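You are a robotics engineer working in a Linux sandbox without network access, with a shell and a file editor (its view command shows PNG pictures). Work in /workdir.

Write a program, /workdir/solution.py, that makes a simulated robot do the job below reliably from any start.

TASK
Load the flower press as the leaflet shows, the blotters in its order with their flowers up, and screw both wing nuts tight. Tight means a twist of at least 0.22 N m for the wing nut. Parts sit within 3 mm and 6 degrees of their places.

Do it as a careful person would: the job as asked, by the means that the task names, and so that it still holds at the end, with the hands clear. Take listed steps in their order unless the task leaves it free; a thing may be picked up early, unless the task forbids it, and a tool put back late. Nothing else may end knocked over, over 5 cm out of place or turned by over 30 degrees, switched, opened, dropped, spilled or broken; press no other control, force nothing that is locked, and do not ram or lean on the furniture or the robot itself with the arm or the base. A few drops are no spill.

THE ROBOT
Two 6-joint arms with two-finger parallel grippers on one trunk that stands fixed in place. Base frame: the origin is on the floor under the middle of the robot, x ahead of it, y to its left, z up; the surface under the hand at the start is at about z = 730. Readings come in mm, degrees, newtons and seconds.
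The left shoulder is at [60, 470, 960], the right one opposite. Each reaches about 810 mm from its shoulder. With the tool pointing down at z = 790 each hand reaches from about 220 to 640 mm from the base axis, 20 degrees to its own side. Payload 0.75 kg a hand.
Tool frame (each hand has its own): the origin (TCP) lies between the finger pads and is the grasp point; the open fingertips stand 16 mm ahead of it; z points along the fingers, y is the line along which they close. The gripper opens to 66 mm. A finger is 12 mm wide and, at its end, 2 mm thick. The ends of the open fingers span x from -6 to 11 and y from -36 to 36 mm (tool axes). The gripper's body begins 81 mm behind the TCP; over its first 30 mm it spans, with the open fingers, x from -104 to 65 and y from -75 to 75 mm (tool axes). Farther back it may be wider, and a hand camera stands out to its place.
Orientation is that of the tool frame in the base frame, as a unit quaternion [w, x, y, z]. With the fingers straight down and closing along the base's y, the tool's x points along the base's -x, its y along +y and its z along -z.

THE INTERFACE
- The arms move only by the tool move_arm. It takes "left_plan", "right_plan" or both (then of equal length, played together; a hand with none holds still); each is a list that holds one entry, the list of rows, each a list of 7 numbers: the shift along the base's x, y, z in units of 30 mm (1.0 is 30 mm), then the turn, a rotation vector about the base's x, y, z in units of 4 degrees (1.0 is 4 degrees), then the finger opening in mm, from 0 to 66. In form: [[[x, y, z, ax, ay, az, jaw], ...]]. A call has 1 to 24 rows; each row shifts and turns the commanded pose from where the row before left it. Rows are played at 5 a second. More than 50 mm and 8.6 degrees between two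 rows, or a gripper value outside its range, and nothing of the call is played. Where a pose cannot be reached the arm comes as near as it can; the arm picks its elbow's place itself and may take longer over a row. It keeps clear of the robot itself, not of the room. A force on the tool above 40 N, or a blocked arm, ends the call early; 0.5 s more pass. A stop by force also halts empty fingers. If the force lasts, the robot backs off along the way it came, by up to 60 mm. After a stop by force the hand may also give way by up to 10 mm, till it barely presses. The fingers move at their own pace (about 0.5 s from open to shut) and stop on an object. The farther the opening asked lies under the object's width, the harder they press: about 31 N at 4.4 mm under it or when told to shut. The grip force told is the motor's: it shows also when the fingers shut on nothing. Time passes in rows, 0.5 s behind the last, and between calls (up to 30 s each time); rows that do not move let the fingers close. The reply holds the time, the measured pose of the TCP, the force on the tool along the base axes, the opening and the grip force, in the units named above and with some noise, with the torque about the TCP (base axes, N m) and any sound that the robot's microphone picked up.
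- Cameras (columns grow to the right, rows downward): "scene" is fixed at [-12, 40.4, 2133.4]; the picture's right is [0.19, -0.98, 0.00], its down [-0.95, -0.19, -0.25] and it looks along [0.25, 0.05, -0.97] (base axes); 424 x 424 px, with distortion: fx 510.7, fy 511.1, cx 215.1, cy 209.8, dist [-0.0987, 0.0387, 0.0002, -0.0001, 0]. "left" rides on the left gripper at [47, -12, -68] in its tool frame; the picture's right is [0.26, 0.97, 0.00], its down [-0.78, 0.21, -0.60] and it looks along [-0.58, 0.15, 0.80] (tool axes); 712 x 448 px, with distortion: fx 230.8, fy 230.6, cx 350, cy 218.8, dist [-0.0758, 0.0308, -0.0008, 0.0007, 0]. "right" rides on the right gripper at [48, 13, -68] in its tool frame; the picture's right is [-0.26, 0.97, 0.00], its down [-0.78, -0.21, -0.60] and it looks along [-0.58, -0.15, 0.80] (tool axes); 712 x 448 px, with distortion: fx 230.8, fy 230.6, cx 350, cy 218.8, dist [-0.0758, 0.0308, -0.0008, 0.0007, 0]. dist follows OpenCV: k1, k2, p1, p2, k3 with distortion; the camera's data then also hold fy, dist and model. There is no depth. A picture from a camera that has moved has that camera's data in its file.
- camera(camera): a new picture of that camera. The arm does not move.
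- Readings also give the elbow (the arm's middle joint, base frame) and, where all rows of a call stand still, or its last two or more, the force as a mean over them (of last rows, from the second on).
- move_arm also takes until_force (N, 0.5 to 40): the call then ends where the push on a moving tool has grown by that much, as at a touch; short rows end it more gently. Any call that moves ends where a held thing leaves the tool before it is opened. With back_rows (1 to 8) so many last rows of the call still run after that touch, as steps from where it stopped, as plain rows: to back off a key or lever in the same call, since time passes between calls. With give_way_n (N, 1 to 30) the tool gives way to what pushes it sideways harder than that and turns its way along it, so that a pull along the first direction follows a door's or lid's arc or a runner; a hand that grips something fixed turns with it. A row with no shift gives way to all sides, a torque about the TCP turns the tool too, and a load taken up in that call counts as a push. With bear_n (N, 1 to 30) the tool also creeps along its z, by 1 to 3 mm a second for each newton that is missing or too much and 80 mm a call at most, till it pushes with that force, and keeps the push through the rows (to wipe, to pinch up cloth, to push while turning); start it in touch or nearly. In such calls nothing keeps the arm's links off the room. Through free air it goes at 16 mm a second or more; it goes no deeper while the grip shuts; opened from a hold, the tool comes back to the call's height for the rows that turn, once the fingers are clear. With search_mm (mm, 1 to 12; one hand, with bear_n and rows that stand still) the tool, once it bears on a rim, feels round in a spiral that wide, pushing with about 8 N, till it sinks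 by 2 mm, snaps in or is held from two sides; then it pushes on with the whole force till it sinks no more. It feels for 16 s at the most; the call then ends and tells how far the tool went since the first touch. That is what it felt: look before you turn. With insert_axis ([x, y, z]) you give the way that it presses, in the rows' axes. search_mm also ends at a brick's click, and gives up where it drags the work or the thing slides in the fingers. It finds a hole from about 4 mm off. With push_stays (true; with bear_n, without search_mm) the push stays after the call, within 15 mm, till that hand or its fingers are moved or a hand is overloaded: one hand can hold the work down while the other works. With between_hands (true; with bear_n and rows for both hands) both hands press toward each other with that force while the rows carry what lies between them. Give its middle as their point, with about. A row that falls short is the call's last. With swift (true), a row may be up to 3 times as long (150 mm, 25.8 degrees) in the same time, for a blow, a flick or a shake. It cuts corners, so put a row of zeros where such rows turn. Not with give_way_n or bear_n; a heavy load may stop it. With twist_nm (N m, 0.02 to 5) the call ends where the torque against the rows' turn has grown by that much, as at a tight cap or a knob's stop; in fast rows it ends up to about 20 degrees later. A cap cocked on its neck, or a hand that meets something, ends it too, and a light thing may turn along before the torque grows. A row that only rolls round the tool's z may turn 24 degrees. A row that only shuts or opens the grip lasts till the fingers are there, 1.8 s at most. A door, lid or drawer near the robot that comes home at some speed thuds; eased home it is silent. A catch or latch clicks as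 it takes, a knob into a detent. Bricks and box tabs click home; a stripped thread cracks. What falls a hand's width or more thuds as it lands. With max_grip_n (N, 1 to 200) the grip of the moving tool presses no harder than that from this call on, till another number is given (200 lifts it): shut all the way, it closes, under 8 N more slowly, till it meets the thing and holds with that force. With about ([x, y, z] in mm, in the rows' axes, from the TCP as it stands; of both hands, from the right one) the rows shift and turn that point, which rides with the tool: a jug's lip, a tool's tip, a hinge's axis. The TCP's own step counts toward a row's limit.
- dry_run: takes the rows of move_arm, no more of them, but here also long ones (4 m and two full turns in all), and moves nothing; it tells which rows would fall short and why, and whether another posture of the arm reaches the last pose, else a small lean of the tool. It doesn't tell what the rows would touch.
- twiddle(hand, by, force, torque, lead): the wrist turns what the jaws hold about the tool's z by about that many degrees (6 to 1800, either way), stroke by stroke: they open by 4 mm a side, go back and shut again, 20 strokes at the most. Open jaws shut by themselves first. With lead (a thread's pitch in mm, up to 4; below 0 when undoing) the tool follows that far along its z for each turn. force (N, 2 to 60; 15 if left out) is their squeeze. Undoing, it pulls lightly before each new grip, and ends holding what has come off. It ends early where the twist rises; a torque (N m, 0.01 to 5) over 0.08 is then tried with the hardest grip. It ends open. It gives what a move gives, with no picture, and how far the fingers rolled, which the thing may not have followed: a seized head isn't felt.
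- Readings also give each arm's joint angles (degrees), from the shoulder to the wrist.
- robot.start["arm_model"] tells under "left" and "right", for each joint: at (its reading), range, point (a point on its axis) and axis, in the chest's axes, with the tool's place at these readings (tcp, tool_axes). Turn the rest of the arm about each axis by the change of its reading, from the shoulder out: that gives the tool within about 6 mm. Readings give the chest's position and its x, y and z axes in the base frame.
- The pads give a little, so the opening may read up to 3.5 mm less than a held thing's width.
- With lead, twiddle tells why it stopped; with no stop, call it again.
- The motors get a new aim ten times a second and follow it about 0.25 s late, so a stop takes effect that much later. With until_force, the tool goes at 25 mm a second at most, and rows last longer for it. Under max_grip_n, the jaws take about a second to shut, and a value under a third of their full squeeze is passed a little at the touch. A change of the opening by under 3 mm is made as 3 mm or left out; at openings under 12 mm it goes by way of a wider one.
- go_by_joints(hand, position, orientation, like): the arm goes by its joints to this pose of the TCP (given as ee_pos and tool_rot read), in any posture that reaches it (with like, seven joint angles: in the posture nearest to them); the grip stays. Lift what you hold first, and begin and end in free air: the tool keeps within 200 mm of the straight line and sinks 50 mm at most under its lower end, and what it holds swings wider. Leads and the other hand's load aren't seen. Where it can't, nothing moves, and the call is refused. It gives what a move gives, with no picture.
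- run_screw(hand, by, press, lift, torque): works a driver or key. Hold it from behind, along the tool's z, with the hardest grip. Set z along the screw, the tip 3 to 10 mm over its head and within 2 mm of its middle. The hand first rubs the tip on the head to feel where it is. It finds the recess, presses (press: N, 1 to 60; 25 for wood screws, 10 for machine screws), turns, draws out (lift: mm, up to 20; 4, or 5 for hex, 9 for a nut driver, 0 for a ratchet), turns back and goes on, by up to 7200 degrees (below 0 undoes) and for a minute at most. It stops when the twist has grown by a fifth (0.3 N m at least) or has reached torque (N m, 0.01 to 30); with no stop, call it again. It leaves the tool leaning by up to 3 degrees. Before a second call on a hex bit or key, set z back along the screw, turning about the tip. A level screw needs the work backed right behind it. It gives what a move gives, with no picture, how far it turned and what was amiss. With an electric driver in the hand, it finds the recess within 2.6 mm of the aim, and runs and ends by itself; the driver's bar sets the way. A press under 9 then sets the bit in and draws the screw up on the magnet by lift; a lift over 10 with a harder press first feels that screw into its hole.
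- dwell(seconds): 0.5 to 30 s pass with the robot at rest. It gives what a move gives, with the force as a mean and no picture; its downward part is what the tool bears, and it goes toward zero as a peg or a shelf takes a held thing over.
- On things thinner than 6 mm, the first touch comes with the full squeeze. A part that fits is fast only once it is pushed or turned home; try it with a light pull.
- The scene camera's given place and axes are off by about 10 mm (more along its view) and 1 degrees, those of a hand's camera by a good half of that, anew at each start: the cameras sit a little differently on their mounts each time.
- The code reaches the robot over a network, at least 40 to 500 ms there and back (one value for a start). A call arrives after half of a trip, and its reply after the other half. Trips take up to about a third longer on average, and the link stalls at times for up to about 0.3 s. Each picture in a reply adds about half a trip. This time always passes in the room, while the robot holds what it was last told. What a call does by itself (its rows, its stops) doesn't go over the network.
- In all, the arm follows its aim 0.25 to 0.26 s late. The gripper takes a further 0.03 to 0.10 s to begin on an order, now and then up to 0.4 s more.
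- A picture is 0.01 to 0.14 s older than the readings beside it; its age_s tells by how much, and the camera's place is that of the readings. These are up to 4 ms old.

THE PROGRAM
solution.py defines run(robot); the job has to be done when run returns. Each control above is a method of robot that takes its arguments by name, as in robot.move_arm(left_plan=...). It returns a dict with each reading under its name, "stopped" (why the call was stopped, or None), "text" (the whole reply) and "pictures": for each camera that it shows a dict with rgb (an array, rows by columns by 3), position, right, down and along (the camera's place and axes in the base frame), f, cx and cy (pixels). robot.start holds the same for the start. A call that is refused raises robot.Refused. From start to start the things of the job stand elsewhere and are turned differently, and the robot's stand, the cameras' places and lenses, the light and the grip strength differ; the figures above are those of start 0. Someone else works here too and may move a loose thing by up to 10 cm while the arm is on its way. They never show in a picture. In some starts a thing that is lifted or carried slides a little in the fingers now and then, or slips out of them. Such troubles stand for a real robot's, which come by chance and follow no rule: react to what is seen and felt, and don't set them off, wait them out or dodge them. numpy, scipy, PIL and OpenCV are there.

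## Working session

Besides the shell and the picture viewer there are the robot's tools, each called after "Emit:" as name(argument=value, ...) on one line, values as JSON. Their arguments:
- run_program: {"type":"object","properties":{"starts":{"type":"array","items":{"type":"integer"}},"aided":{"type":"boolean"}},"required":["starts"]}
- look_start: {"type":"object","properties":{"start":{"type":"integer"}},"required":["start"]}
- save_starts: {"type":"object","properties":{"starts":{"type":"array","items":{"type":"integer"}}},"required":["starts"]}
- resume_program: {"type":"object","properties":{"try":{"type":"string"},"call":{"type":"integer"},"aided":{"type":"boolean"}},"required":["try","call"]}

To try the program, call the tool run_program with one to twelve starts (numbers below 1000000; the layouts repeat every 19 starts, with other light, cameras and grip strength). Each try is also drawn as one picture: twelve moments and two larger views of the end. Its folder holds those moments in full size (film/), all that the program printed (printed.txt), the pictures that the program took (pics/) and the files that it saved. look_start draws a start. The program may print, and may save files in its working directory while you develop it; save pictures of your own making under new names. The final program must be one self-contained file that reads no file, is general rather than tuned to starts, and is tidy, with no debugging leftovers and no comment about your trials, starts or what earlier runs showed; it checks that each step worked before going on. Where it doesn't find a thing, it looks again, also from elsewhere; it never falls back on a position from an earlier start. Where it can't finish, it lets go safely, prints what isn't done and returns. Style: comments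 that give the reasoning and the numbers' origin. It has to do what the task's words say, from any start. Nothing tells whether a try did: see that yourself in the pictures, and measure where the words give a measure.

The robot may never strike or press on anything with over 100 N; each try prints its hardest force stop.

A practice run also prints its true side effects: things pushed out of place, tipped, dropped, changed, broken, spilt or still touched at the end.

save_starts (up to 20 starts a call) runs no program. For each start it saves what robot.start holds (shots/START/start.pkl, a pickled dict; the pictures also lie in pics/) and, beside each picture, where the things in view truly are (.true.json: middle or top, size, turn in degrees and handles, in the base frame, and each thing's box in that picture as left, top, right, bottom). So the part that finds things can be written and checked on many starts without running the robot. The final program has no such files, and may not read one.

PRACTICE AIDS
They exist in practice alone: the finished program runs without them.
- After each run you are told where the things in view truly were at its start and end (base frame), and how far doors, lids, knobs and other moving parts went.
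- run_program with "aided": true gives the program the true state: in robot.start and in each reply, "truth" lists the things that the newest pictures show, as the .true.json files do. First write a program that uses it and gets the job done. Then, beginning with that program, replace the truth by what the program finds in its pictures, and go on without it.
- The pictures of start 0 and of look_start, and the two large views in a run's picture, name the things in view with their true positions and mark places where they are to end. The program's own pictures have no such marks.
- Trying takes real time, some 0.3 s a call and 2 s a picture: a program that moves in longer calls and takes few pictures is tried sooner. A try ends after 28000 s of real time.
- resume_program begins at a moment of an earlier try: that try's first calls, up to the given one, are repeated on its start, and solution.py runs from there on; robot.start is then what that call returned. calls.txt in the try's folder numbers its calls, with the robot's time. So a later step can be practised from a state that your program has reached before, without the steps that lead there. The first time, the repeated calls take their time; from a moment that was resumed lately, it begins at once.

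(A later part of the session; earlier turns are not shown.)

```bash
cd /workdir; cat src/40_arm.py src/45_room.py
```

```text
# ---------------------------------------------------------------- moving an arm

OPEN = 66.0
MAX_STRETCH = 588.0  # of 606 mm from shoulder to wrist; a straighter elbow is too soft and too jumpy
SCATTER = np.array([0.07, 0.13, 0.2, 0.12, 0.16, 0.12])  # degrees by which each joint's landing varies


class Trouble(Exception):
    """A step didn't go as planned."""


class Friction:
    """How far each joint trails its aim: by its sag, and by its play in the direction it last moved.

    Both differ from arm to arm, so a small Kalman filter for each joint learns them on the way.
    """

    def __init__(self, chain):
        self.chain = chain
        self.state = np.tile([0.0, 1.0], (6, 1))  # sag in degrees, play as a multiple of the usual
        self.cov = np.tile(np.diag([0.6, 0.3]) ** 2, (6, 1, 1))

    def usual_play(self, q):
        """Degrees; the shoulder's friction grows with its load."""
        wrist = apply(self.chain.forward(q)[0], self.chain.wrist_in_tool) - self.chain.shoulder
        return np.array([0.15, 0.0019 * norm(wrist[:2]), 0.3, 0.17, 0.22, 0.22])

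    def lag(self, q, travel):
        """The lag after this much travel one way. An idle joint's aim stays amid its play, where it sticks."""
        return self.state[:, 0] + self.state[:, 1] * self.usual_play(q) * np.clip(travel / (0.5 * SCATTER), -1, 1)

    def learn(self, before, q, aim, travel):
        """Take in where a move ended; travel is how far each joint was to go since it last reversed."""
        play, distance = self.usual_play(q), norm((q - before)[:5])
        for j in range(6):
            self.cov[j, 0, 0] += 0.06 ** 2 + min(0.03 * distance, 0.4) ** 2  # sag changes with the posture
            slack = aim[j] - q[j] - self.state[j, 0]
            way = travel[j] if abs(travel[j]) > 0.5 else q[j] - before[j]
            if abs(way) < 0.06:  # it stuck, which is news only if it was pulled beyond its play
                if abs(slack) < self.state[j, 1] * play[j]:
                    continue
                way = slack
            row = np.array([1, np.sign(way) * play[j]])
            surprise = aim[j] - q[j] - row @ self.state[j]
            self.cov[j, 0, 0] += max(0, abs(surprise) - 2.5 * SCATTER[j]) ** 2
            gain = self.cov[j] @ row / (row @ self.cov[j] @ row + SCATTER[j] ** 2)
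            self.state[j] += gain * surprise
            self.state[j, 1] = np.clip(self.state[j, 1], 0.4, 1.8)
            self.cov[j] -= np.outer(gain, row @ self.cov[j])


class Arm:
    """One arm, moved in the mat's frame; its aim leads each joint by what friction will hold back."""

    def __init__(self, robot, hand, base):
        start = robot.start
        self.robot, self.hand = robot, hand
        self.side = 1 if hand == "left" else -1
        self.chain = Chain(start, hand)
        self.nominal_mount = inv(self.chain.tool) @ View(start["pictures"][hand]).T
        self.mount_samples = []
        self.calibration = Calibration(self.chain, base, self.nominal_mount, MOUNT_DOUBT)
        self.base = base  # the calibration's, corrected to agree with the newest picture
        self.command = pose(DOWN, start[f"{hand}_ee_pos"])
        self.friction = Friction(self.chain)
        self.jaw, self.squeeze = OPEN, None
        self.held = None
        self.read(start)

    # ---- where it is

    def read(self, reply):
        """Joint angles come in tenths of a degree; the tool's position tells them more finely."""
        q = np.array(reply[f"{self.hand}_joint angles"], float)[self.chain.used]
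        T, jacobian = self.chain.forward(q)
        J = jacobian[:3]
        self.q = q + J.T @ np.linalg.solve(J @ J.T + 4 * np.eye(3), reply[f"{self.hand}_ee_pos"] - T[:3, 3])
        self.opening = float(reply[f"{self.hand}_opening"])
        self.reply = reply

    def tool_at(self, q):
        return self.base @ self.chain.forward(q + self.calibration.offsets)[0]

    @property
    def tool(self):
        return self.tool_at(self.q)

    @property
    def jacobian(self):
        return both_axes(self.base) @ self.chain.forward(self.q + self.calibration.offsets)[1]

    @property
    def shoulder(self):
        return apply(self.base, self.chain.shoulder)

    def joints_for(self, T):
        return self.chain.inverse(inv(self.base) @ T) - self.calibration.offsets

    def reaches(self, T, stretch=MAX_STRETCH):
        """Whether a pose lies well within the arm's range, with the wrist bent clear of its singularity."""
        q = self.joints_for(T)
        low, high = self.chain.limits.T
        return bool(self.chain.stretch(inv(self.base) @ T) < stretch and q[4] > 15
                    and (q > low + 6).all() and (q < high - 6).all())

    def clears(self, *poses):
        """Whether the robot would let the tool go through these poses, as it keeps clear of its own body."""
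        rows, last = [], self.command
        for T in poses:
            target = self.chain.forward(self.joints_for(T))[0]
            step, last = gap(target, last), target
            rows.append([*map(float, step[:3] / 30), *map(float, step[3:] / 4), self.jaw])
        self.dry = self.robot.dry_run(**{f"{self.hand}_plan": [rows]}) #DEV
        return "short" not in self.dry["text"]

    # ---- moving

    def send(self, rows, **options):
        """Play rows. Returns why they ended early, or None."""
        for k in range(0, len(rows), 24):
            plan = [[float(value) for value in row] for row in rows[k:k + 24]]
            reply = self.robot.move_arm(**{f"{self.hand}_plan": [plan]}, **options)
            self.read(reply)
            self.jaw = plan[-1][6]
            why = reply["stopped"] or ("out of reach" if "out of reach" in reply["text"] else None)
            if why:  # the robot then starts afresh from where the arm is
                self.command = self.chain.forward(self.q)[0]
                return why
        return None

    def follow(self, path, jaw=None, free=True):
        """Take the joints along a path, a row for each point; free tells that nothing will hold them up."""
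        before = last = self.q
        rows, travel = [], np.zeros(6)
        for q in path:
            travel = np.where(travel * (q - last) >= 0, travel, 0) + q - last
            aim, last = q + self.friction.lag(q, travel), q
            target = self.chain.forward(aim)[0]
            step, self.command = gap(target, self.command), target
            pieces = int(max(norm(step[:3]) / 48, norm(step[3:]) / 8.4)) + 1  # a row may go 50 mm and 8.6 degrees
            rows += [[*(step[:3] / 30 / pieces), *(step[3:] / 4 / pieces), self.jaw if jaw is None else jaw]] * pieces
        why = self.send(rows)
        if why:
            raise Trouble(f"the {self.hand} arm was stopped: {why}")
        if free:
            self.friction.learn(before, self.q, aim, travel)

    def move(self, *goals, speed=40, jaw=None, free=True):
        """Move straight to each pose in turn, easing in and out, at up to speed mm a row."""
        path = [self.q]
        for goal in goals:
            q, here = path[-1], self.tool_at(path[-1])
            shift, turn = goal[:3, 3] - here[:3, 3], self.joints_for(goal) - q
            stages = [self.tool_at(q + s * turn) for s in np.linspace(0, 1, 5)]
            angle = sum(norm(gap(a, b)[3:]) for a, b in zip(stages, stages[1:]))
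            count = int(1.5 * max(norm(shift) / speed, angle / 8)) + 2
            s = np.arange(1, count + 1) / count
            # Turning as the joints would keeps the wrist's roll within its range.
            path += [self.joints_for(pose(self.tool_at(q + k * turn)[:3, :3], here[:3, 3] + k * shift))
                     for k in s * s * (3 - 2 * s)]
        self.follow(path[1:], jaw, free)

    def settle(self, goal, tolerance, at=None, tries=8, free=True, dipping=False):
        """Correct from the readings till the tool is within a tolerance (mm and degrees, six values).

        The tolerance holds at the point at, which rides with the tool. Every move lands about
        0.5 mm off at random, so a fine tolerance takes a few tries. With dipping, an error
        along the arc of dip() counts as one of height alone. Returns the miss in tolerances.
        """
        scale = lever(np.zeros(3) if at is None else at - goal[:3, 3])
        if dipping:
            arc = scale @ self.jacobian[:, 1]
            scale = scale - np.outer(arc * [1, 1, 0, 1, 1, 1] / arc[2], scale[2])
        scale = scale / np.array(tolerance)[:, None]
        for attempt in range(tries + 1):
            error = scale @ gap(goal, self.tool)
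            if norm(error) < 1 or attempt == tries:
                return norm(error)
            jacobian = scale @ self.jacobian
            turn = np.linalg.solve(jacobian.T @ jacobian + np.eye(6), jacobian.T @ error)
            self.follow([self.q + k * turn for k in ((0.5, 0.85, 1) if norm(turn) > 0.8 else (1,))], free=free)

    def lowered(self, q, depth):
        """These joint angles with the shoulder turned so that the tool is so much lower."""
        return q - np.eye(6)[1] * depth / self.chain.forward(q + self.calibration.offsets)[1][2, 1]

    def above(self, T, height):
        """The pose from which dip(height) leads to T."""
        return self.tool_at(self.lowered(self.joints_for(T), -height))

    def dip(self, depth):
        """Lower the tool by the shoulder alone: friction holds the other joints, so the aim stays true."""
        count = int(abs(depth) / 2) + 2
        self.follow([self.lowered(self.q, depth * (k + 1) / count) for k in range(count)], free=False)

    def grip(self, jaw, squeeze=None):
        """Open or shut the fingers, pressing with no more than squeeze newtons."""
        options = {} if squeeze in (None, self.squeeze) else {"max_grip_n": squeeze}
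        self.squeeze = squeeze or self.squeeze
        self.send([[0, 0, 0, 0, 0, 0, jaw]], **options)

    # ---- looking

    def snapshot(self):
        return self.robot.camera(camera=self.hand)["pictures"][self.hand]

    def still_snapshot(self):
        """A picture at rest. It also tells the mount that the robot reckons with: that links a
        picture's pose to joint angles, which the camera's reply doesn't give."""
        self.send([[0, 0, 0, 0, 0, 0, self.jaw]] * 3)
        picture = self.snapshot()
        self.mount_samples.append(inv(self.chain.forward(self.q)[0]) @ View(picture).T)
        mean = np.mean(self.mount_samples, 0)
        self.nominal_mount = pose(nearest_rotation(mean[:3, :3]), mean[:3, 3])
        return picture

    def look(self, picture=None):
        """A picture, located on the mat if its grid shows; that also corrects the arm's idea of itself."""
        view, calibration = View(picture or self.snapshot()), self.calibration
        q = self.chain.inverse(view.T @ inv(self.nominal_mount))
        view.T, jacobian = calibration.camera(q)
        view.cov = jacobian @ calibration.cov @ jacobian.T + UNMODELLED
        tool = view.T @ inv(calibration.mount)
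        for side in (-1, 1):
            view.add_screen(apply(tool, finger_outline(side, self.opening, 80)))
        if self.held:
            self.held.T = tool @ self.held.in_hand
            view.add_screen(self.held.corners(), self.held)
        information = lock_on_mat(view)
        view.locked = information is not None
        if view.locked:
            calibration.add(q, view.T, information)
        self.base = view.T @ inv(self.chain.forward(q + calibration.offsets)[0] @ calibration.mount)
        if picture is None:
            self.q = q
        if self.held:
            self.held.T = self.tool @ self.held.in_hand
        return view

    def calibrate(self, pictures):
        """Start the calibration from pictures of the mat taken with open, empty fingers."""
        mount = measure_mount(pictures, self.opening, self.nominal_mount)
        self.calibration = Calibration(self.chain, self.calibration.base, *mount)
        views = [self.look(picture) for picture in pictures]
        views = [view if view.locked else self.look(picture) for view, picture in zip(views, pictures)]
        self.base = self.calibration.base
        return [view for view in views if view.locked]

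    def viewpoint(self, target, distance, yaw=0.0):
        """A pose with the target in the clear upper part of the picture, as upright as the reach allows."""
        away = unit((target - self.shoulder) * [1, 1, 0])
        sight = rot(EY * -12) @ EZ  # in the tool's frame; the fingertips hide what lies beyond 30 degrees
        for lean in range(0, 61, 3):
            R = rot(np.cross(away, EZ) * lean) @ rot(EZ * yaw) @ DOWN
            T = pose(R, target - R @ (self.calibration.mount[:3, 3] + distance * sight))
            if self.reaches(T, MAX_STRETCH - 15):
                return T
        return None


# ---------------------------------------------------------------- room for the hand

def box(x, y, z):
    return np.array([[a, b, c] for a in x for b in y for c in z], float)


# The gripper behind its fingers, in the tool's frame, as the other hand's camera shows it.
HAND_BODY = [box((-24, 24), (-77, 77), (-102, -75)),  # the fingers' rail
             box((20, 66), (-28, 28), (-97, -70)),  # the camera
             box((-118, -20), (-25, 25), (-142, -95)),  # the block opposite it
             box((-42, 42), (-42, 42), (-225, -100))]  # the wrist
HAND_FACES = unit(np.array([EX, EY, EZ, [-1, 0, 0.37], [1, 0, 0.28], [0, 1, 0.45], [0, -1, 0.45]]))
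PLATFORM = box((-300, 178), (-700, 700), (600, 835))  # what dry_run keeps the hand out of, in the base frame


def hand_solids(opening):
    """Two fingers, then the rest of the gripper, as corners of convex solids."""
    sections = (((-2, 8), 2, 16), ((-21, 22), 25, -35), ((-31, 29), 31, -56), ((-24, 24), 31, -78))
    return [np.vstack([box(x, side * (opening / 2 + np.array([0, thick])), [z]) for x, thick, z in sections])
            for side in (-1, 1)] + HAND_BODY


def clearance(T, opening, obstacles):
    """A lower bound for the gap between the gripper and some boxes, or the low things all over the mat."""
    solids = [apply(T, solid) for solid in hand_solids(opening)]
    faces = HAND_FACES @ T[:3, :3].T
    axes = unit(np.vstack([faces, np.eye(3), np.cross(faces[:, None], np.eye(3)).reshape(-1, 3)]))
    others = np.array(obstacles) @ axes.T
    gaps = [np.maximum(own.min(0) - others.max(1), others.min(1) - own.max(0)).max(1).min()
            for own in (solid @ axes.T for solid in solids)]
    return min(*gaps, *(solid[:, 2].min() - SHEET_RISER for solid in solids[2:]))
```

```bash
cd /workdir; cat src/50_parts.py src/70_job.py
```

```text
# ---------------------------------------------------------------- the parts
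# Their sizes were measured in the hand cameras' pictures.

SHEET_HALF = np.array([26.0, 90.0])
THICKNESS = {"card": 4.0, "white": 3.4, "pink": 3.4, "blue": 3.4, "board": 12.0}
BOLT_Y = 76.0  # bolts and holes lie this far from the middle; 6 mm bolts in 8 mm holes
BOLT_TOP = 70.0
BASE_HALF = np.array([39.8, 104.7])
BASE_LOW, BASE_TOP = 4.0, 16.0  # it stands on feet
SHEET_RISER = 10.0


class Sheet(Body):
    """A card, a blotter or the top board. Origin in the middle of its top, y along it."""

    def __init__(self, kind, T):
        super().__init__(T, spread([4, 4, 4], [1, 1, 3]))
        self.kind, self.thick = kind, THICKNESS[kind]
        self.backdrop = "solid"  # the kind of its edges: against the mat, or against anything

    def edges(self, eye):
        return box_outline(self.backdrop, SHEET_HALF, -self.thick, 0, eye, 4)

    def corners(self):
        return apply(self.T, box_corners(SHEET_HALF, -self.thick, 0))

    def holes(self):
        """The lower ends of its two holes."""
        return apply(self.T, [[0, -BOLT_Y, -self.thick], [0, BOLT_Y, -self.thick]])


class Press(Body):
    """The base with its bolts and what is stacked on it. Origin on the mat under its middle, y along it."""

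    def __init__(self, T):
        super().__init__(T, spread([4, 4, 0.05], [0.03, 0.03, 3]))
        self.top = BASE_TOP

    def edges(self, eye):
        return box_outline("solid", BASE_HALF, BASE_LOW, BASE_TOP - 0.6, eye, 4)  # its top edges are rounded

    def stack(self):
        return apply(self.T, box_corners(SHEET_HALF, BASE_TOP, self.top))

    def bolt(self, end, height=BOLT_TOP):
        return apply(self.T, [0, end * BOLT_Y, height])


class Washer(Body):
    """Origin in the middle of its underside."""

    kind = "washer"
    RADIUS, BORE, THICK = 11.0, 3.3, 3.0

    def __init__(self, T):
        super().__init__(T, spread([4, 4, 4], [1, 1, 1]))
        self.solids = [cylinder(self.RADIUS, 0, self.THICK)]

    def edges(self, eye):
        return silhouette("metal", self.solids, eye, 1.5)

    def corners(self):
        return apply(self.T, cylinder(self.RADIUS, 0, self.THICK, 8))


class Nut(Body):
    """Origin in the middle of the hub's foot, z along the thread towards the wings, y from wing to wing."""

    kind = "wing nut"
    RADIUS, HUB, WING_THICK = 5.9, 8.7, 1.5
    WING = np.array([[5.7, 1.0], [10.5, 2.8], [17.6, 12.0], [17.1, 17.2], [15.5, 19.6], [12.0, 19.8], [10.4, 18.6],
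                     [5.5, 8.8]])

    def __init__(self, T):
        super().__init__(T, spread(4, 5))
        self.solids = [cylinder(self.RADIUS, 0, self.HUB)] + [
            np.array([[face * self.WING_THICK / 2, side * y, z] for y, z in self.WING for face in (-1, 1)])
            for side in (-1, 1)]

    def edges(self, eye):
        return silhouette("brass", self.solids, eye, 1.5)

    def corners(self):
        return apply(self.T, box_corners((5, 16), 0, 20))


def lying_nut(place, yaw, roll):
    """A nut on its side, its middle at a place and its wings towards yaw. It rolls on its hub till a wing touches."""
    R = rot(EZ * yaw) @ rot(EX * roll) @ np.array([[0.0, 0, 1], [0, -1, 0], [1, 0, 0]])
    return pose(R, place - 10 * R[:, 2])


def sheet_kind(colour_at):
    """Which sheet shows at a place; colour_at gives the colours at points of the sheet's frame."""
    along = np.arange(-44, 45, 2.0)[:, None] * EY
    margin = np.vstack([colour_at(along + x * EX) for x in (-22, 22)])  # bare of flowers and print
    red, green, blue = np.median(margin, 0)
    if greenness(np.array([red, green, blue])) > 0.12:
        return None
    if blue > 1.1 * red:
        return "blue"
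    if blue < 0.7 * red and blue < 0.83 * green:
        # Wood and card are alike in colour, but the top board has a dark sprig printed along its middle.
        middle = np.array([colour_at(along + x * EX)[:, 0] for x in range(-6, 7, 2)]).min(0)
        return "board" if (middle < 0.8 * margin[:, 0].reshape(2, -1).min(0)).mean() > 0.35 else "card"
    return "pink" if red > 1.09 * green else "white"


class Overview:
    """The mat from above at a millimetre a pixel, each spot from the picture that shows it best."""

    HALF = MAT_HALF + [70, 60]

    def __init__(self, views, height=SHEET_RISER):
        self.views = views
        self.points = level_grid(self.HALF, 1, height)
        coarse = self.points[::4, ::4]
        quality = [np.full(coarse.shape[:2], 1e-9)]
        for view in views:
            sight = view.eye - coarse
            free = cv2.erode(view.shows(coarse).astype(np.uint8), np.ones((3, 3)))
            quality.append(free * sight[..., 2] / np.linalg.norm(sight, axis=-1) ** 3)
        source = np.argmax(quality, 0).repeat(4, 0).repeat(4, 1)[:len(self.points), :self.points.shape[1]]
        self.rgb = np.zeros(self.points.shape, np.float32)
        for number, view in enumerate(views, 1):
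            self.rgb[source == number] = view.sample(view.project(self.points[source == number]))
        self.on_mat = (abs(self.points[..., :2]) < MAT_HALF - 7).all(-1) & (source > 0)

    def colour_at(self, points):
        index = np.clip(np.round(points[..., :2] + self.HALF), 0, 2 * self.HALF).astype(int)
        return self.rgb[index[..., 0], index[..., 1]]

    def blobs(self, mask, thinnest):
        """Rectangles round the patches of a mask: (pose with y along the long side, width, length, pixels)."""
        kernel = cv2.getStructuringElement(cv2.MORPH_ELLIPSE, (thinnest, thinnest))
        filled = mask.astype(np.uint8)
        for contour in cv2.findContours(filled, cv2.RETR_LIST, cv2.CHAIN_APPROX_SIMPLE)[0]:
            if cv2.contourArea(contour) < 300:  # the bolt holes
                cv2.fillPoly(filled, [contour], 1)
        count, labels = cv2.connectedComponents(cv2.morphologyEx(filled, cv2.MORPH_OPEN, kernel))
        for label in range(1, count):
            patch = labels == label
            middle, size, angle = cv2.minAreaRect(self.points[patch][:, :2].astype(np.float32))
            angle = wrap(angle + (90 if size[0] > size[1] else 0), 180)
            yield pose(rot(EZ * angle), [*middle, 0]), min(size), max(size), patch

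    def boards(self, width, length):
        """Poses of the patches on the mat that have about this size; a thick thing's sides add to it."""
        mask = (greenness(self.rgb) < 0.12) & (self.rgb.max(-1) > 45) & self.on_mat
        return [T for T, w, l, _ in self.blobs(mask, 31) if -6 < w - width < 16 and -10 < l - length < 20]

    def sheets(self):
        found = []
        for T in self.boards(*2 * SHEET_HALF):
            kind = sheet_kind(lambda points: self.colour_at(apply(T, points)))
            if kind:
                found.append(Sheet(kind, shifted(T, (SHEET_RISER + THICKNESS[kind]) * EZ)))
        return found

    def press(self):
        found = self.boards(*2 * BASE_HALF)
        return Press(found[0]) if found else None


# ---------------------------------------------------------------- the job

PAD_X = sum(TIP_X) / 2  # the middle of a fingertip
TRAVEL_Z = 130.0  # a TCP this high takes fingers and load over the bolts


def tool_pose(point, camera_side, lean, pad):
    """The pose that brings the point pad of the tool to a point, its camera on that side and leaning that way."""
    x = unit(camera_side * [1, 1, 0])
    R = np.c_[x, np.cross(-EZ, x), -EZ] @ rot(EY * -lean)
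    return pose(R, point - R @ pad)


def raised(T, height):
    return pose(T[:3, :3], [T[0, 3], T[1, 3], height])


def refit(view, body, reaches, cov):
    """Fit a body to a picture whose pose stays as it is."""
    known, view.cov, body.cov = view.cov, FIXED, cov
    fit([view], [body], reaches)
    view.cov = known


class Job:
    def __init__(self, robot):
        self.robot = robot
        mat = find_mat(View(robot.start["pictures"]["scene"]))
        self.arms = [Arm(robot, hand, inv(mat)) for hand in HANDS]
        self.press = None
        self.sheets = []

    # ---- getting about and looking round

    def park(self, arm):
        """Up and out to its own end of the mat, clear of the other arm."""
        goal = pose(rot(EZ * -90 * arm.side) @ DOWN, [-40, arm.side * 420, 210])
        if norm(gap(goal, arm.tool)[:3]) > 40:
            self.travel(arm, goal)

    def travel(self, arm, goal, height=TRAVEL_Z):
        """Go over everything on the mat to a pose."""
        here = arm.tool
        stops = [raised(T, height) for T in (here, goal) if T[2, 3] < height - 8]
        arm.move(*stops, goal)

    def work_with(self, arm):
        for other in self.arms:
            if other is not arm:
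                self.park(other)

    def survey_pictures(self, arm):
        """Pictures of this arm's half of the mat. The turned one also tells the wrist's errors apart."""
        pictures = []
        for x, y, distance, yaw in ((-110, 200, 330, 0), (80, 200, 300, 0), (0, 280, 260, -90)):
            self.travel(arm, arm.viewpoint(np.array([x, y * arm.side, 0.0]), distance, yaw * arm.side))
            pictures.append(arm.still_snapshot())
        return pictures

    def begin(self):
        views = []
        for arm in sorted(self.arms, key=lambda arm: arm.side * arm.tool[1, 3]):  # the one nearer the middle first
            views += arm.calibrate(self.survey_pictures(arm) + [self.robot.start["pictures"][arm.hand]])
        self.take_stock(views)

    def take_stock(self, views):
        overview = Overview(views)
        self.press = overview.press()
        fit(views, [self.press], (8, 4, 2))
        self.sheets = overview.sheets()
        for sheet in self.sheets:
            fit([view for view in views if view.shows(sheet.place)], [sheet], (8, 4, 2))
        self.overview = overview

    def look(self, arm):
        view = arm.look()
        if self.press.top > BASE_TOP:
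            view.add_screen(self.press.stack())
        return view

    def see_press(self, view):
        refit(view, self.press, (10, 5, 2), spread([3, 3, 0.05], [0.03, 0.03, 2]))
        note("press", self.press.place, "%.2f" % heading(self.press.T[:3, 0]), self.press.seen, self.press.expected, view.locked, GRID.seen)
        if self.press.seen < 15 or self.press.share < 0.5:
            raise Trouble("the press isn't where it was")

    # ---- sheets

    def sheet_on_press(self, sheet, height):
        """The sheet's pose over the press with its underside at a height, lying the way round that it does."""
        flip = 0 if sheet.T[:3, 1] @ self.press.T[:3, 1] > 0 else 180
        return self.press.T @ pose(rot(EZ * flip), [0, 0, height + sheet.thick])

    def plan_sheet(self, sheet):
        """The arm, and its tool's pose in the sheet's frame, that reach both the sheet and the press.

        The grip lies off the middle towards the camera, which then sees both ends. A far press
        takes a grip nearer the end and a tool that leans.
        """
        pad = np.array([PAD_X, 0, TIP_Z - min(sheet.thick / 2 + 3.5, 7)])
        stations = [sheet.T, shifted(sheet.T, 100 * EZ)] + [self.sheet_on_press(sheet, z) for z in (BASE_TOP, 100)]
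        options = [(lean + 0.3 * offset + 0.05 * norm(sheet.place - arm.shoulder), arm,
                    tool_pose(np.array([0, end * offset, -sheet.thick / 2]), end * EY, lean, pad))
                   for arm in self.arms for end in (-1, 1) for offset in (55, 66, 78) for lean in range(0, 41, 2)
                   if end * sheet.T[:3, 1] @ (arm.shoulder - self.press.place) > 0]
        for _, arm, grip in sorted(options, key=lambda option: option[0]):
            if all(arm.reaches(T @ grip, MAX_STRETCH - 6) for T in stations):
                return arm, grip
        raise Trouble(f"the {sheet.kind} is out of reach")

    def pick_sheet(self, sheet):
        arm, grip = self.plan_sheet(sheet)
        note("grip", sheet.kind, arm.hand, grip[:3, 3], "%.0f" % angle_between(grip[:3, 2], -EZ))
        self.work_with(arm)
        self.travel(arm, shifted(sheet.T @ grip, 70 * EZ))
        for height, reaches in ((22, (12, 6, 3, 2)), (0, (6, 3, 2))):
            view = self.look(arm)
            refit(view, sheet, reaches, spread([4, 4, 3], [0.3, 0.5, 3]))
            note("sheet", sheet.place, rotvec(sheet.T), sheet.seen, sheet.expected, view.locked, GRID.seen)
            if sheet.share < 0.6:
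                raise Trouble(f"the {sheet.kind} isn't where it was")
            goal = shifted(sheet.T @ grip, height * EZ)
            arm.move(goal, speed=20)
            arm.settle(goal, (1.2, 3, 2.5 if height else 1.2, 1, 1, 0.7))
        note("at grip", gap(arm.tool, goal))
        arm.grip(0, 31 if sheet.kind == "board" else 15)
        note("opening", arm.opening, arm.reply[arm.hand + "_grip_force"])
        if abs(arm.opening - 2 * SHEET_HALF[0]) > 5:
            raise Trouble(f"the fingers missed the {sheet.kind}")
        arm.held, sheet.in_hand = sheet, inv(arm.tool) @ sheet.T
        sheet.in_hand[1, 3] = 0
        sheet.backdrop = "any"
        arm.move(shifted(arm.tool, (BOLT_TOP + 20 - sheet.place[2] + sheet.thick) * EZ), speed=25)
        self.see_held(arm, self.look(arm))
        return arm

    def see_held(self, arm, view):
        """Measure how the held part sits; between the pads it can slide and pivot, but hardly more."""
        part, tool = arm.held, arm.tool
        to_part = lever(part.place - tool[:3, 3]) @ both_axes(tool)
        before = part.in_hand
        fits = []
        for reaches in ((4, 3, 2), (14, 8, 4, 2)):
            part.T = tool @ before
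            refit(view, part, reaches, to_part @ spread([3, 0.6, 2], [0.7, 3, 0.7]) @ to_part.T)
            fits.append((part.share, part.T))
            if part.share > 0.85:
                break
        share, part.T = max(fits, key=lambda found: found[0])
        part.in_hand = inv(tool) @ part.T
        note("held", gap(inv(part.in_hand), inv(before)), "%.2f" % share, part.expected, view.locked, GRID.seen)
        if share < 0.4:
            raise Trouble("the load isn't in the fingers")

    def place_sheet(self, arm, sheet):
        def tool_for(height):
            return self.sheet_on_press(sheet, height) @ inv(sheet.in_hand)

        def misses():
            sheet.T = arm.tool @ sheet.in_hand
            holes = apply(inv(self.press.T), sheet.holes())
            return holes - np.sign(holes[:, 1:2]) * BOLT_Y * EY - BOLT_TOP * EZ

        arm.move(shifted(tool_for(BOLT_TOP + 22), -85 * self.press.T[:3, 0] * np.sign(self.press.T[0, 0])))
        view = self.look(arm)
        self.see_held(arm, view)
        self.see_press(view)
        arm.move(tool_for(BOLT_TOP + 16), tool_for(BOLT_TOP + 7), speed=25)
        self.see_held(arm, self.look(arm))
        tolerance = (0.6, 0.6, 2, 0.7, 1, 0.4)
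        for attempt in range(8):
            miss = arm.settle(arm.above(tool_for(BOLT_TOP - 1), 5), tolerance, self.press.bolt(0), 12, dipping=True)
            note("hover", "%.1f" % miss, misses().ravel())
            arm.dip(misses()[:, 2].max() + 3)
            note("by readings", misses().ravel())
            self.see_held(arm, self.look(arm))
            note("down", misses().ravel())
            if (misses()[:, 2] < -1.2).all():
                break
            arm.dip(-5)
            self.see_held(arm, self.look(arm))
        else:
            raise Trouble(f"the {sheet.kind} doesn't go over the bolts")
        lowest = min(apply(tool_for(0), [[x, 0, TIP_Z + 1] for x in TIP_X])[:, 2].min(), 0)
        goal = tool_for(max(self.press.top, BASE_TOP - lowest) + 1)
        arm.move(goal, speed=8, free=False)
        self.see_held(arm, self.look(arm))
        note("bottom", misses().ravel(), gap(arm.tool, goal))
        arm.grip(OPEN)
        arm.held = None
        self.press.top += sheet.thick
        arm.move(shifted(arm.tool, (TRAVEL_Z - arm.tool[2, 3]) * EZ), speed=25)
        view = self.look(arm)
        self.see_press(view)
        sheet.T = self.sheet_on_press(sheet, self.press.top - sheet.thick)
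        note("on top:", sheet_kind(lambda points: view.sample(view.project(apply(sheet.T, points)))))

    def load(self, kind):
        sheet = min((sheet for sheet in self.sheets if sheet.kind == kind), key=lambda sheet: -sheet.place[1] + sheet.place[0])
        self.sheets.remove(sheet)
        self.place_sheet(self.pick_sheet(sheet), sheet)
```

```bash
cd /workdir; cat dev/harness.py dev/common.py dev/exp9.py dev/exp10.py dev/exp11.py dev/lib.py; cat tmp/v.py
```

```text
# ======== dev harness (not part of the final program)
import pickle as _pk, time as _tm, traceback as _tb, io as _io
np.set_printoptions(suppress=True,linewidth=200,precision=2)
class Proxy:
    def __init__(s,robot,n=0):
        s.r=robot;s.start=robot.start;s.Refused=robot.Refused;s.log=[];s.n=n;s.truth=robot.start.get('truth');s.t=0
    def __getattr__(s,name):
        if name.startswith('__'): raise AttributeError(name)
        f=getattr(s.r,name)
        def call(**k):
            r=f(**k);s.n+=1
            if isinstance(r,dict):
                s.t=r.get('time',s.t)
                if r.get('truth'): s.truth=r['truth']
                s.log.append((name,k,{a:({c:{x:y for x,y in p.items() if x!='rgb'} for c,p in b.items()} if a=='pictures' else b) for a,b in r.items()}))
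                extra=[l for l in r.get('text','').split('\n') if l and not l.startswith(('left_','right_','time:','chest')) and 'joints allow' not in l]
                if extra and name!='camera' and name!='dry_run': print('  [%d %s] %s'%(s.n,name,' | '.join(extra)[:400]))
            else: s.log.append((name,k,r))
            return r
        return call
    def save(s):
        _pk.dump(dict(start={k:v for k,v in s.start.items()},log=s.log),open('log.pkl','wb'))
class _P(_pk.Pickler):
    def persistent_id(s,o):
        if isinstance(o,Proxy): return 'robot'
        if isinstance(o,type) and globals().get(o.__name__) is o: return 'cls:'+o.__name__
        for n in ('RIM','GRID'):
            if o is globals()[n]: return 'cls:'+n
def dump_state(o,fn):
    with open(fn,'wb') as f: _P(f).dump(o)
def load_state(fn,robot):
    class U(_pk.Unpickler):
        def persistent_load(s,p): return robot if p=='robot' else globals()[p[4:]]
    return U(open(fn,'rb')).load()
_OUT=[None,None]
def note(*a):
    if _OUT[0] is None: return print(*a)
    print('%d'%_OUT[1].n,*a,file=_OUT[0],flush=True)
def dev_run(robot,steps,resume=None):
    """steps: list of (name, fn(job)); resume: (state file, index of first step)"""
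    import sys
    robot=Proxy(robot);_OUT[:]=[open('out.txt','w'),robot];so=sys.stdout;sys.stdout=_OUT[0];first=0;msg='done'
    try:
        if resume:
            job=load_state(resume,robot);first=job._next;robot.n=job._n
        else: job=Job(robot)
        for i,(name,fn) in list(enumerate(steps))[first:]:
            note('=====',name,'t=%.0f'%robot.t);fn(job);job._next=i+1;job._n=robot.n
            ov=job.__dict__.pop('overview',None);dump_state(job,'s%02d_%s.pkl'%(i,name));job.overview=ov
            note('saved after',name)
    except Exception as e:
        _tb.print_exc(file=_OUT[0]);msg='%s: %r'%(name if 'name' in dir() else '',e)
    robot.save();sys.stdout=so;print(msg)
VIEWS=[]
def keep(name,arm,v,*bodies):
    import copy
    VIEWS.append((name,v,arm.tool,[copy.deepcopy(b) for b in bodies]));dump_state(VIEWS,'views.pkl')
def pick(j,arm,part,grip,opening,squeeze,cov):
    j.work_with(arm)
    j.travel(arm,shifted(part.T@grip,60*EZ));arm.grip(opening)
    for height,reaches in ((22,(10,6,3,2)),(0,(5,3,2))):
        v=j.look(arm);refit(v,part,reaches,cov);keep('pre',arm,v,part)
        note('part',part.place,part.T[2,:3],part.seen,part.expected,v.locked)
        goal=shifted(part.T@grip,height*EZ);arm.move(goal,speed=20,free=height>0)
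        arm.settle(goal,(1.2,1.2,2.5 if height else 1.2,1.5,1.5,2),free=height>0)
    note('at grip',gap(arm.tool,goal));v=j.look(arm);keep('open',arm,v,part)
    arm.grip(0,squeeze);note('opening',arm.opening,arm.reply[arm.hand+'_grip_force'])
    arm.held,part.in_hand=part,inv(arm.tool)@part.T
    v=j.look(arm);keep('shut',arm,v,part)
    arm.move(shifted(arm.tool,85*EZ),speed=25)
    v=j.look(arm)
    try: j.see_held(arm,v)
    except Trouble as e: note(e)
    keep('held',arm,v,part)
def obstacles(j,arm):
    P=j.press
    return [apply(arm.calibration.base,PLATFORM),apply(P.T,box_corners(BASE_HALF,0,BASE_TOP)),P.stack()]+[shifted(pose(),P.bolt(e,0))[:3,3]+box_corners((3,3),0,70) for e in (-1,1)]
def wing_grips(nut):
    up=np.sign(nut.T[2,0])
    for side in (-1,1):
        w=nut.T[:3,:3]@[0,side*np.sin(np.radians(31)),np.cos(np.radians(31))]
        g=apply(nut.T,[0,side*11.0,12.0]);floor=apply(nut.T,[0,0,5])[2]-7
        for lean in range(-40,46,5):
            for cam in (1,-1):
                T=tool_pose(g,cam*w,cam*lean,np.array([PAD_X,0,TIP_Z-4.5]))
                low=apply(T,[[x,0,16] for x in TIP_X])[:,2].min()
                T=shifted(T,max(0,floor+0.3-low)*EZ)
                yield side,lean,cam,g[2]-floor,T
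def stands(j,arm,in_hand):
    out=[]
    for yaw in range(0,360,15):
        N=j.press.T@pose(rot(EZ*yaw),[0,arm.side*25,56]);T=N@inv(in_hand)
        if arm.reaches(T) and arm.reaches(shifted(T,60*EZ)):
            c=clearance(T,16,[o for o in obstacles(j,arm)]);q=arm.joints_for(T)
            # fingertips are near the board by design
            c2=clearance(shifted(T,8*EZ),16,obstacles(j,arm))
            if c2>8: out.append((abs(q[3])*.3+max(0,50-q[4])+max(0,abs(q[5])-120),yaw,N,T,q))
    return sorted(out,key=lambda o:o[0])
def jmove(arm,goal):
    q0,q1=arm.q,arm.joints_for(goal);n=int(abs(q1-q0).max()/5)+3;s=np.arange(1,n+1)/n
    arm.follow([q0+k*(q1-q0) for k in s*s*(3-2*s)])
VIEWS=[]
def keep(name,arm,v,*bodies):
    import copy
    VIEWS.append((name,v,arm.tool,[copy.deepcopy(b) for b in bodies]));dump_state(VIEWS,'views.pkl')
def pick(j,arm,part,grip,opening,squeeze,cov):
    j.work_with(arm)
    j.travel(arm,shifted(part.T@grip,60*EZ));arm.grip(opening)
    for height,reaches in ((22,(10,6,3,2)),(0,(5,3,2))):
        v=j.look(arm);refit(v,part,reaches,cov);keep('pre',arm,v,part)
        note('part',part.place,part.T[2,:3],part.seen,part.expected,v.locked)
        goal=shifted(part.T@grip,height*EZ);arm.move(goal,speed=20,free=height>0)
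        arm.settle(goal,(1.2,1.2,2.5 if height else 1.2,1.5,1.5,2),free=height>0)
    note('at grip',gap(arm.tool,goal));v=j.look(arm);keep('open',arm,v,part)
    arm.grip(0,squeeze);note('opening',arm.opening,arm.reply[arm.hand+'_grip_force'])
    arm.held,part.in_hand=part,inv(arm.tool)@part.T
    v=j.look(arm);keep('shut',arm,v,part)
    arm.move(shifted(arm.tool,85*EZ),speed=25)
    v=j.look(arm)
    try: j.see_held(arm,v)
    except Trouble as e: note(e)
    keep('held',arm,v,part)
def washer(j,end):
    arm=j.arms[0 if end>0 else 1];j.press.top=56
    w=Washer(pose(np.eye(3),[-105,end*115,8]))
    grip=tool_pose(np.array([0,0,1.5]),end*EY,0,np.array([PAD_X,0,TIP_Z-4]))
    pick(j,arm,w,grip,36,31,spread([4,4,0.3],0.5))
    def tool_for(h):
        return pose(np.eye(3),j.press.bolt(end,h))@inv(w.in_hand)
    def miss():
        w.T=arm.tool@w.in_hand;return w.place-j.press.bolt(end)
    arm.move(shifted(tool_for(90),-45*EX));v=j.look(arm);j.see_held(arm,v);j.see_press(v);keep('beside',arm,v,w,j.press)
    arm.move(tool_for(86),tool_for(77),speed=25);v=j.look(arm);keep('over',arm,v,w,j.press)
    for k in range(6):
        m=arm.settle(arm.above(tool_for(69.3),5),(.45,.45,3,2,2,3),j.press.bolt(end),12,dipping=True);note('hover %.1f'%m,miss())
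        v=j.look(arm);keep('hover',arm,v,w,j.press);note('seen',miss())
        arm.dip(miss()[2]+4);note('read',miss());v=j.look(arm);keep('down',arm,v,w,j.press);note('down',miss())
        if miss()[2]>.8:
            arm.dip(miss()[2]+4);note('read',miss());v=j.look(arm);keep('down',arm,v,w,j.press);note('down',miss())
        if miss()[2]<-1.5: break
        arm.dip(-5);j.look(arm)
    else: raise Trouble('no')
    arm.move(tool_for(59.5),speed=6,free=False);v=j.look(arm);keep('bottom',arm,v,w,j.press);note('bottom',miss())
    arm.grip(36);arm.held=None;arm.move(raised(arm.tool,100),speed=25);v=j.look(arm);w.T=pose(np.eye(3),j.press.bolt(end,56));j.see_press(v);keep('after',arm,v,w,j.press)
def run(robot):
    steps=[None]*9+[('w1',lambda j:washer(j,1)),('w2',lambda j:washer(j,-1))]
    dev_run(robot,steps,'/workdir/runs/011_start1/s08_board.pkl')
def obstacles(j,arm):
    P=j.press
    return [apply(arm.calibration.base,PLATFORM),apply(P.T,box_corners(BASE_HALF,0,BASE_TOP)),P.stack()]+[shifted(pose(),P.bolt(e,0))[:3,3]+box_corners((3,3),0,70) for e in (-1,1)]
def wing_grips(nut):
    up=np.sign(nut.T[2,0])
    for side in (-1,1):
        w=nut.T[:3,:3]@[0,side*np.sin(np.radians(31)),np.cos(np.radians(31))]
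        g=apply(nut.T,[0,side*11.0,12.0]);floor=apply(nut.T,[0,0,5])[2]-7
        for lean in range(-40,46,5):
            for cam in (1,-1):
                T=tool_pose(g,cam*w,cam*lean,np.array([PAD_X,0,TIP_Z-4.5]))
                low=apply(T,[[x,0,16] for x in TIP_X])[:,2].min()
                T=shifted(T,max(0,floor+0.3-low)*EZ)
                yield side,lean,cam,g[2]-floor,T
def stands(j,arm,in_hand):
    out=[]
    for yaw in range(0,360,15):
        N=j.press.T@pose(rot(EZ*yaw),[0,arm.side*25,56]);T=N@inv(in_hand)
        if arm.reaches(T) and arm.reaches(shifted(T,60*EZ)):
            c=clearance(T,16,[o for o in obstacles(j,arm)]);q=arm.joints_for(T)
            # fingertips are near the board by design
            c2=clearance(shifted(T,8*EZ),16,obstacles(j,arm))
            if c2>8: out.append((abs(q[3])*.3+max(0,50-q[4])+max(0,abs(q[5])-120),yaw,N,T,q))
    return sorted(out,key=lambda o:o[0])
def jmove(arm,goal):
    q0,q1=arm.q,arm.joints_for(goal);n=int(abs(q1-q0).max()/5)+3;s=np.arange(1,n+1)/n
    arm.follow([q0+k*(q1-q0) for k in s*s*(3-2*s)])
def nutpick(j,place,yaw):
    arm=j.arms[0];j.work_with(arm)
    j.travel(arm,arm.viewpoint(np.array(place,float),150));v=j.look(arm)
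    best=[]
    for roll in (-20,20):
        n=Nut(lying_nut(np.array(place,float),yaw,roll));refit(v,n,(8,4,2,2),spread([4,4,.7],[3,3,10]));note(roll,n.seen,n.expected,n.place,n.T[2,:3]);best.append((n.seen,roll,n));keep('first',arm,v,n)
    nut=max(best,key=lambda b:b[:2])[2]
    opts=[]
    for side,lean,cam,h,T in wing_grips(nut):
        if lean<25 or not arm.reaches(T) or not arm.reaches(shifted(T,80*EZ)): continue
        c=clearance(T,20,obstacles(j,arm))
        S=stands(j,arm,inv(T)@nut.T) if c>5 else []
        note(side,lean,cam,'%.0f %.0f'%(h,c),[(round(s[0]),s[1]) for s in S[:3]])
        if S: opts.append((abs(lean-35)+10*(cam>0)-h-min(c,20),side,lean,cam,T))
    for o in sorted(opts,key=lambda o:o[0]):
        if arm.clears(shifted(o[4],80*EZ),o[4]): break
        note('not clear',o[:4],arm.dry['text'][:200])
    note('take',o[:4]);j.nut=nut
    pick(j,arm,nut,inv(nut.T)@o[4],19,31,spread([3,3,.7],[3,3,6]))
def stand(j):
    arm=j.arms[0];nut=arm.held
    _,yaw,N,T,q=stands(j,arm,nut.in_hand)[0];note(yaw,q)
    arm.move(raised(arm.tool,140));jmove(arm,raised(T,140))
    arm.move(shifted(T,14*EZ));v=j.look(arm);keep('over',arm,v,nut)
    arm.settle(shifted(T,4*EZ),(2,2,1.5,2,2,4));v=j.look(arm);keep('hover',arm,v,nut);note(v.locked,nut.place,nut.T[:3,2])
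    arm.dip(nut.place[2]-56+2);v=j.look(arm);keep('down',arm,v,nut);note(nut.place,nut.T[:3,2])
    arm.grip(17);arm.held=None;v=j.look(arm);keep('open',arm,v,nut)
    arm.move(shifted(arm.tool,-22*arm.tool[:3,2]+6*EZ),speed=12);v=j.look(arm);keep('back',arm,v,nut)
    nut.T=pose(rot(EZ*heading(nut.T[:3,0])),[*nut.place[:2],56])
    arm.move(raised(arm.tool,140))
def run(robot):
    steps=[None]*11+[('pick',lambda j:nutpick(j,(-153,30,7),71)),('stand',stand)]
    dev_run(robot,steps,'/workdir/runs/016_start1/s10_w2.pkl')
def rd(arm): 
    r=arm.reply;h=arm.hand;return np.array(r[h+'_contact_force']),np.array(r[h+'_ft_torque'])
def regrasp(j):
    arm=j.arms[0];old=j.nut;nut=j.nut=Nut(shifted(old.T,[3,0,0]))
    opts=[]
    for s in (1,-1):
        g=tool_pose(np.array([0,0,14.]),s*EX,0,np.array([0,0,8.]));q=arm.joints_for(nut.T@g);note(q,arm.reaches(nut.T@g));opts.append((abs(q[5]),s,g))
    g=min(opts,key=lambda o:o[0])[2]
    jmove(arm,raised(nut.T@g,140))
    pick(j,arm,nut,g,50,31,spread([4,4,.4],[.3,.3,8]))
def land(j):
    arm=j.arms[0];nut=arm.held;end=1
    note('in hand',nut.in_hand[:3,3],nut.in_hand[:3,2],'axis5',arm.chain.axes[5]@arm.chain.tool[:3,2])
    arm.move(shifted(arm.tool,[-110,60,-40]));v=j.look(arm);j.see_held(arm,v);keep('green',arm,v,nut)
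    note('in hand',nut.in_hand[:3,3],nut.in_hand[:3,2])
    def tool_for(h,yaw): return pose(rot(EZ*yaw),j.press.bolt(end,h))@inv(nut.in_hand)
    yaw=min(range(0,360,5),key=lambda y:abs(arm.joints_for(tool_for(75,y))[5]+160));note(yaw,arm.joints_for(tool_for(75,yaw)))
    def miss():
        nut.T=arm.tool@nut.in_hand;return nut.place-j.press.bolt(end)
    arm.move(raised(arm.tool,120));jmove(arm,tool_for(105,yaw));v=j.look(arm);j.see_press(v);keep('high',arm,v,nut)
    arm.move(tool_for(77,yaw),speed=25);v=j.look(arm);keep('over',arm,v,nut)
    m=arm.settle(arm.above(tool_for(69.3,yaw),5),(.45,.45,3,1,1,5),j.press.bolt(end),12,dipping=True);note('hover %.1f'%m,miss(),*rd(arm))
    v=j.look(arm);keep('hover',arm,v,nut,j.press);note('seen',miss())
    arm.dip(miss()[2]+4);note('read',miss(),*rd(arm));v=j.look(arm);keep('down',arm,v,nut,j.press);note('down',miss())
    if miss()[2]>.8:
        arm.dip(miss()[2]+4);note('read',miss(),*rd(arm));v=j.look(arm);keep('down',arm,v,nut,j.press);note('down',miss())
def turn(j):
    arm=j.arms[0];nut=arm.held
    def miss():
        nut.T=arm.tool@nut.in_hand;return nut.place-j.press.bolt(1)
    for k in range(4):
        z=arm.command[:3,2];rows=[[0,0,0,*(z*16/4),0]]*5
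        why=arm.send(rows);arm.command=arm.command@pose(rot(EZ*80))
        note('turn',why,arm.q[5].round(),miss(),*rd(arm),arm.opening);v=j.look(arm);keep('turn',arm,v,nut);note('  seen',miss(),v.locked)
def run(robot):
    steps=[None]*13+[('regrasp',regrasp),('land',land),('turn',turn)]
    dev_run(robot,steps,'/workdir/runs/017_start1/s12_stand.pkl')
import sys,json,glob,pickle,time,os
for _f in sorted(glob.glob('/workdir/src/*.py')): exec(compile(open(_f).read(),_f,'exec'))
np.set_printoptions(suppress=True,linewidth=200,precision=2)
def loadpic(f):
    p=json.load(open(f.replace('.png','.json')));p['rgb']=cv2.imread(f)[:,:,::-1].copy();return p
def load(f): return View(loadpic(f))
def shot(i): return pickle.load(open(f'/workdir/shots/{i}/start.pkl','rb'))
def truth(i,cam='scene'): return json.load(open(glob.glob(f'/workdir/shots/{i}/pics/*{cam}*.true.json')[0]))['things']
def draw(view,bodies,scale=2,reach=3):
    im=cv2.resize((255*np.clip(view.rgb[:,:,::-1]/255.,0,1)**.8).astype(np.uint8),None,fx=scale,fy=scale,interpolation=cv2.INTER_CUBIC)
    def dot(u,c): cv2.circle(im,tuple(((u+.5)*scale-.5).round().astype(int).tolist()),1,c,-1)
    for b in bodies:
        E=b.edges(apply(inv(b.T),view.eye))
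        if not E: continue
        P=apply(b.T,np.vstack([e[1] for e in E]));P=P[view.shows(P,b)]
        for u in view.project(P): dot(u,(0,0,255))
        (pts,px,n),_=match_edges(view,b,reach)
        if len(pts):
            e=abs(((view.project(apply(b.T,pts))-px)*n).sum(1))
            for u in view.project(apply(b.T,pts))[e<1]: dot(u,(255,255,0))
    return im
def crop(v,P,w=22,N=330,marks=None):
    c=v.T[:3,3];z=unit(P-c);x=unit(np.cross(z,EZ));y=np.cross(z,x)
    g=(np.arange(N)+.5)/N*2*w-w
    W=P+x*g[None,:,None]+y*g[:,None,None]
    im=cv2.remap(np.clip(v.rgb[:,:,::-1],0,255).astype(np.uint8),v.project(W).astype(np.float32),None,cv2.INTER_CUBIC)
    if marks is not None:
        for m in marks:
            d=m-c;d=d/(d@z)*norm(P-c);cv2.circle(im,(int((d@x+w)/2/w*N),int((d@y+w)/2/w*N)),1,(0,0,255),-1)
    return im
def sheet(ims,cols,fn):
    ims=list(ims)
    while len(ims)%cols: ims.append(np.zeros_like(ims[0]))
    cv2.imwrite(fn,np.vstack([np.hstack(ims[r:r+cols]) for r in range(0,len(ims),cols)]))
exec(open('/workdir/dev/harness.py').read())
class Replay:
    """Plays back a logged try; tolerant of a different number of moves between pictures."""
    class Refused(Exception): pass
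    def __init__(s,d,at=0):
        D=pickle.load(open(d+'/log.pkl','rb'));s.start=D['start'];s.log=D['log'];s.i=at;s.last=s.start;s.n=at
        s.files=[f for f in sorted(glob.glob(d+'/pics/*.png')) if not os.path.basename(f).startswith('000_')]
        cams=[i for i,e in enumerate(s.log) if e[0]=='camera'];s.files=dict(zip(cams,s.files[-len(cams):] if cams else []))
    def picture(s,i):
        c=s.log[i][1]['camera'];p=dict(s.log[i][2]['pictures'][c]);p['rgb']=cv2.imread(s.files[i])[:,:,::-1].copy();return p
    def camera(s,camera):
        while s.log[s.i][0]!='camera': s.i+=1
        assert s.log[s.i][1]['camera']==camera,(s.i,camera);s.i+=1;s.n=s.i
        return {'pictures':{camera:s.picture(s.i-1)}}
    def __getattr__(s,name):
        if name.startswith('__'): raise AttributeError(name)
        def call(**k):
            if s.i<len(s.log) and s.log[s.i][0]!='camera': s.last=s.log[s.i][2];s.i+=1;s.n=s.i
            return s.last
        return call
def looks(d,arms=None,R=None,first=0):
    """yield (call number, arm, view) for each hand picture of a try, calibrating as the program does"""
    R=R or Replay(d)
    if arms is None: arms=load_state(d+'/s00_begin.pkl',R).arms
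    arms={a.hand:a for a in arms}
    for i,(name,k,r) in enumerate(R.log):
        if name!='camera':
            if isinstance(r,dict) and 'left_opening' in r:
                for a in arms.values(): a.read(r)
        elif k['camera'] in arms and i>=first:
            a=arms[k['camera']];yield i+1,a,R.picture(i)
def show(v,b,w=26,N=300,at=None,label='',dots=True):
    E=b.edges(apply(inv(b.T),v.eye));P=apply(b.T,np.vstack([e[1] for e in E]))
    im=crop(v,apply(b.T,[0,0,10 if getattr(b,'kind','')=='wing nut' else 0]) if at is None else at,w,N,P if dots else None)
    cv2.putText(im,label,(4,14),0,.5,(255,255,255),1);return im
exec(open('/workdir/dev/lib.py').read())
V=load_state(sys.argv[1]+'/views.pkl',None);a=int(sys.argv[2]);b=int(sys.argv[3]);w=float(sys.argv[4]) if len(sys.argv)>4 else 24
print(len(V))
sheet([show(v,B[0],w,label='%d %s'%(i,n)) for i,(n,v,T,B) in list(enumerate(V))[a:b]],5,'tmp/a.png')
```

```bash
cd /workdir; cat runs/018_start1/out.txt | cut -c1-220; ls runs/018_start1; python3 tmp/v.py runs/018_start1 0 15 28
```

```text
408 ===== regrasp t=0
408 [52.3  47.01 63.97 -5.49 69.68 38.47] True
408 [  52.32   47.01   63.97   -5.55   69.6  -141.49] True
412 part [21.28 26.5  56.  ] [0. 0. 1.] 0 0 True
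416 part [21.28 26.5  56.  ] [0. 0. 1.] 0 0 True
417 at grip [-0.24  0.29  0.55 -0.3  -0.18  0.1 ]
419 opening 34.6 29.2
422 held [ 0.4   0.24 -1.78  0.53  5.15  0.17] 0.72 49 True 347
422 saved after regrasp
422 ===== land t=611
422 in hand [ 0.22 -0.25 18.73] [-0.09 -0.01 -1.  ] axis5 -0.999999672643413
424 held [ 0.81  0.05  0.77  0.29  1.21 -0.22] 0.67 36 True 363
424 in hand [-0.11 -0.08 19.58] [-0.11 -0.02 -0.99]
424 330 [  48.72   42.41   69.45   -4.5    75.12 -161.63]
428 press [19.66  0.11  0.3 ] 1.76 35 36 True 206
432 hover 0.5 [ 0.82 -0.94  4.17] [ 1.9 -1.7  0.1] [-0.13 -0.03 -0.02]
433 seen [-0.28 -0.75  3.81]
434 read [-0.39  0.36  1.09] [-0.6  1.5  6.9] [0.03 0.07 0.03]
435 down [-1.24  0.32  1.24]
436 read [-0.55  0.4   1.09] [0.2 1.  6.7] [0.08 0.09 0.03]
437 down [-1.3   0.39  1.17]
437 saved after land
437 ===== turn t=637
  [438 move_arm] left hand out of reach, approached as far as the arm can: row 2 (row 2: joint 6 at its end (1 is at the shoulder); short by 1.0 mm and 16.0 degrees)
438 turn out of reach -175.0 [0.04 0.94 0.96] [0.  0.5 8.2] [-0.01  0.1   0.05] 34.6
439   seen [-0.68  0.91  1.18] True
  [440 move_arm] left hand out of reach, approached as far as the arm can: row 1 (row 1: joint 6 at its end (1 is at the shoulder); short by 1.0 mm and 16.0 degrees)
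440 turn out of reach -175.0 [-0.12  0.88  0.91] [1.2 0.4 8.9] [0.   0.1  0.05] 34.6
441   seen [-0.73  0.86  1.14] True
  [442 move_arm] left hand out of reach, approached as far as the arm can: row 1 (row 1: joint 6 at its end (1 is at the shoulder); short by 1.0 mm and 16.0 degrees)
442 turn out of reach -175.0 [-0.05  0.84  0.85] [ 0.8 -0.8  9. ] [0.   0.1  0.04] 34.6
443   seen [-0.81  0.79  1.11] True
  [444 move_arm] left hand out of reach, approached as far as the arm can: row 1 (row 1: joint 6 at its end (1 is at the shoulder); short by 1.0 mm and 16.0 degrees)
444 turn out of reach -175.0 [0.16 0.56 0.79] [ 3.  -1.4 11.4] [0.05 0.11 0.  ] 34.6
445   seen [-0.78  0.53  1.01] True
445 saved after turn
calls.txt
film
film.png
log.pkl
out.txt
pics
printed.txt
s13_regrasp.pkl
s14_land.pkl
s15_turn.pkl
solution.py
views.pkl
15
```

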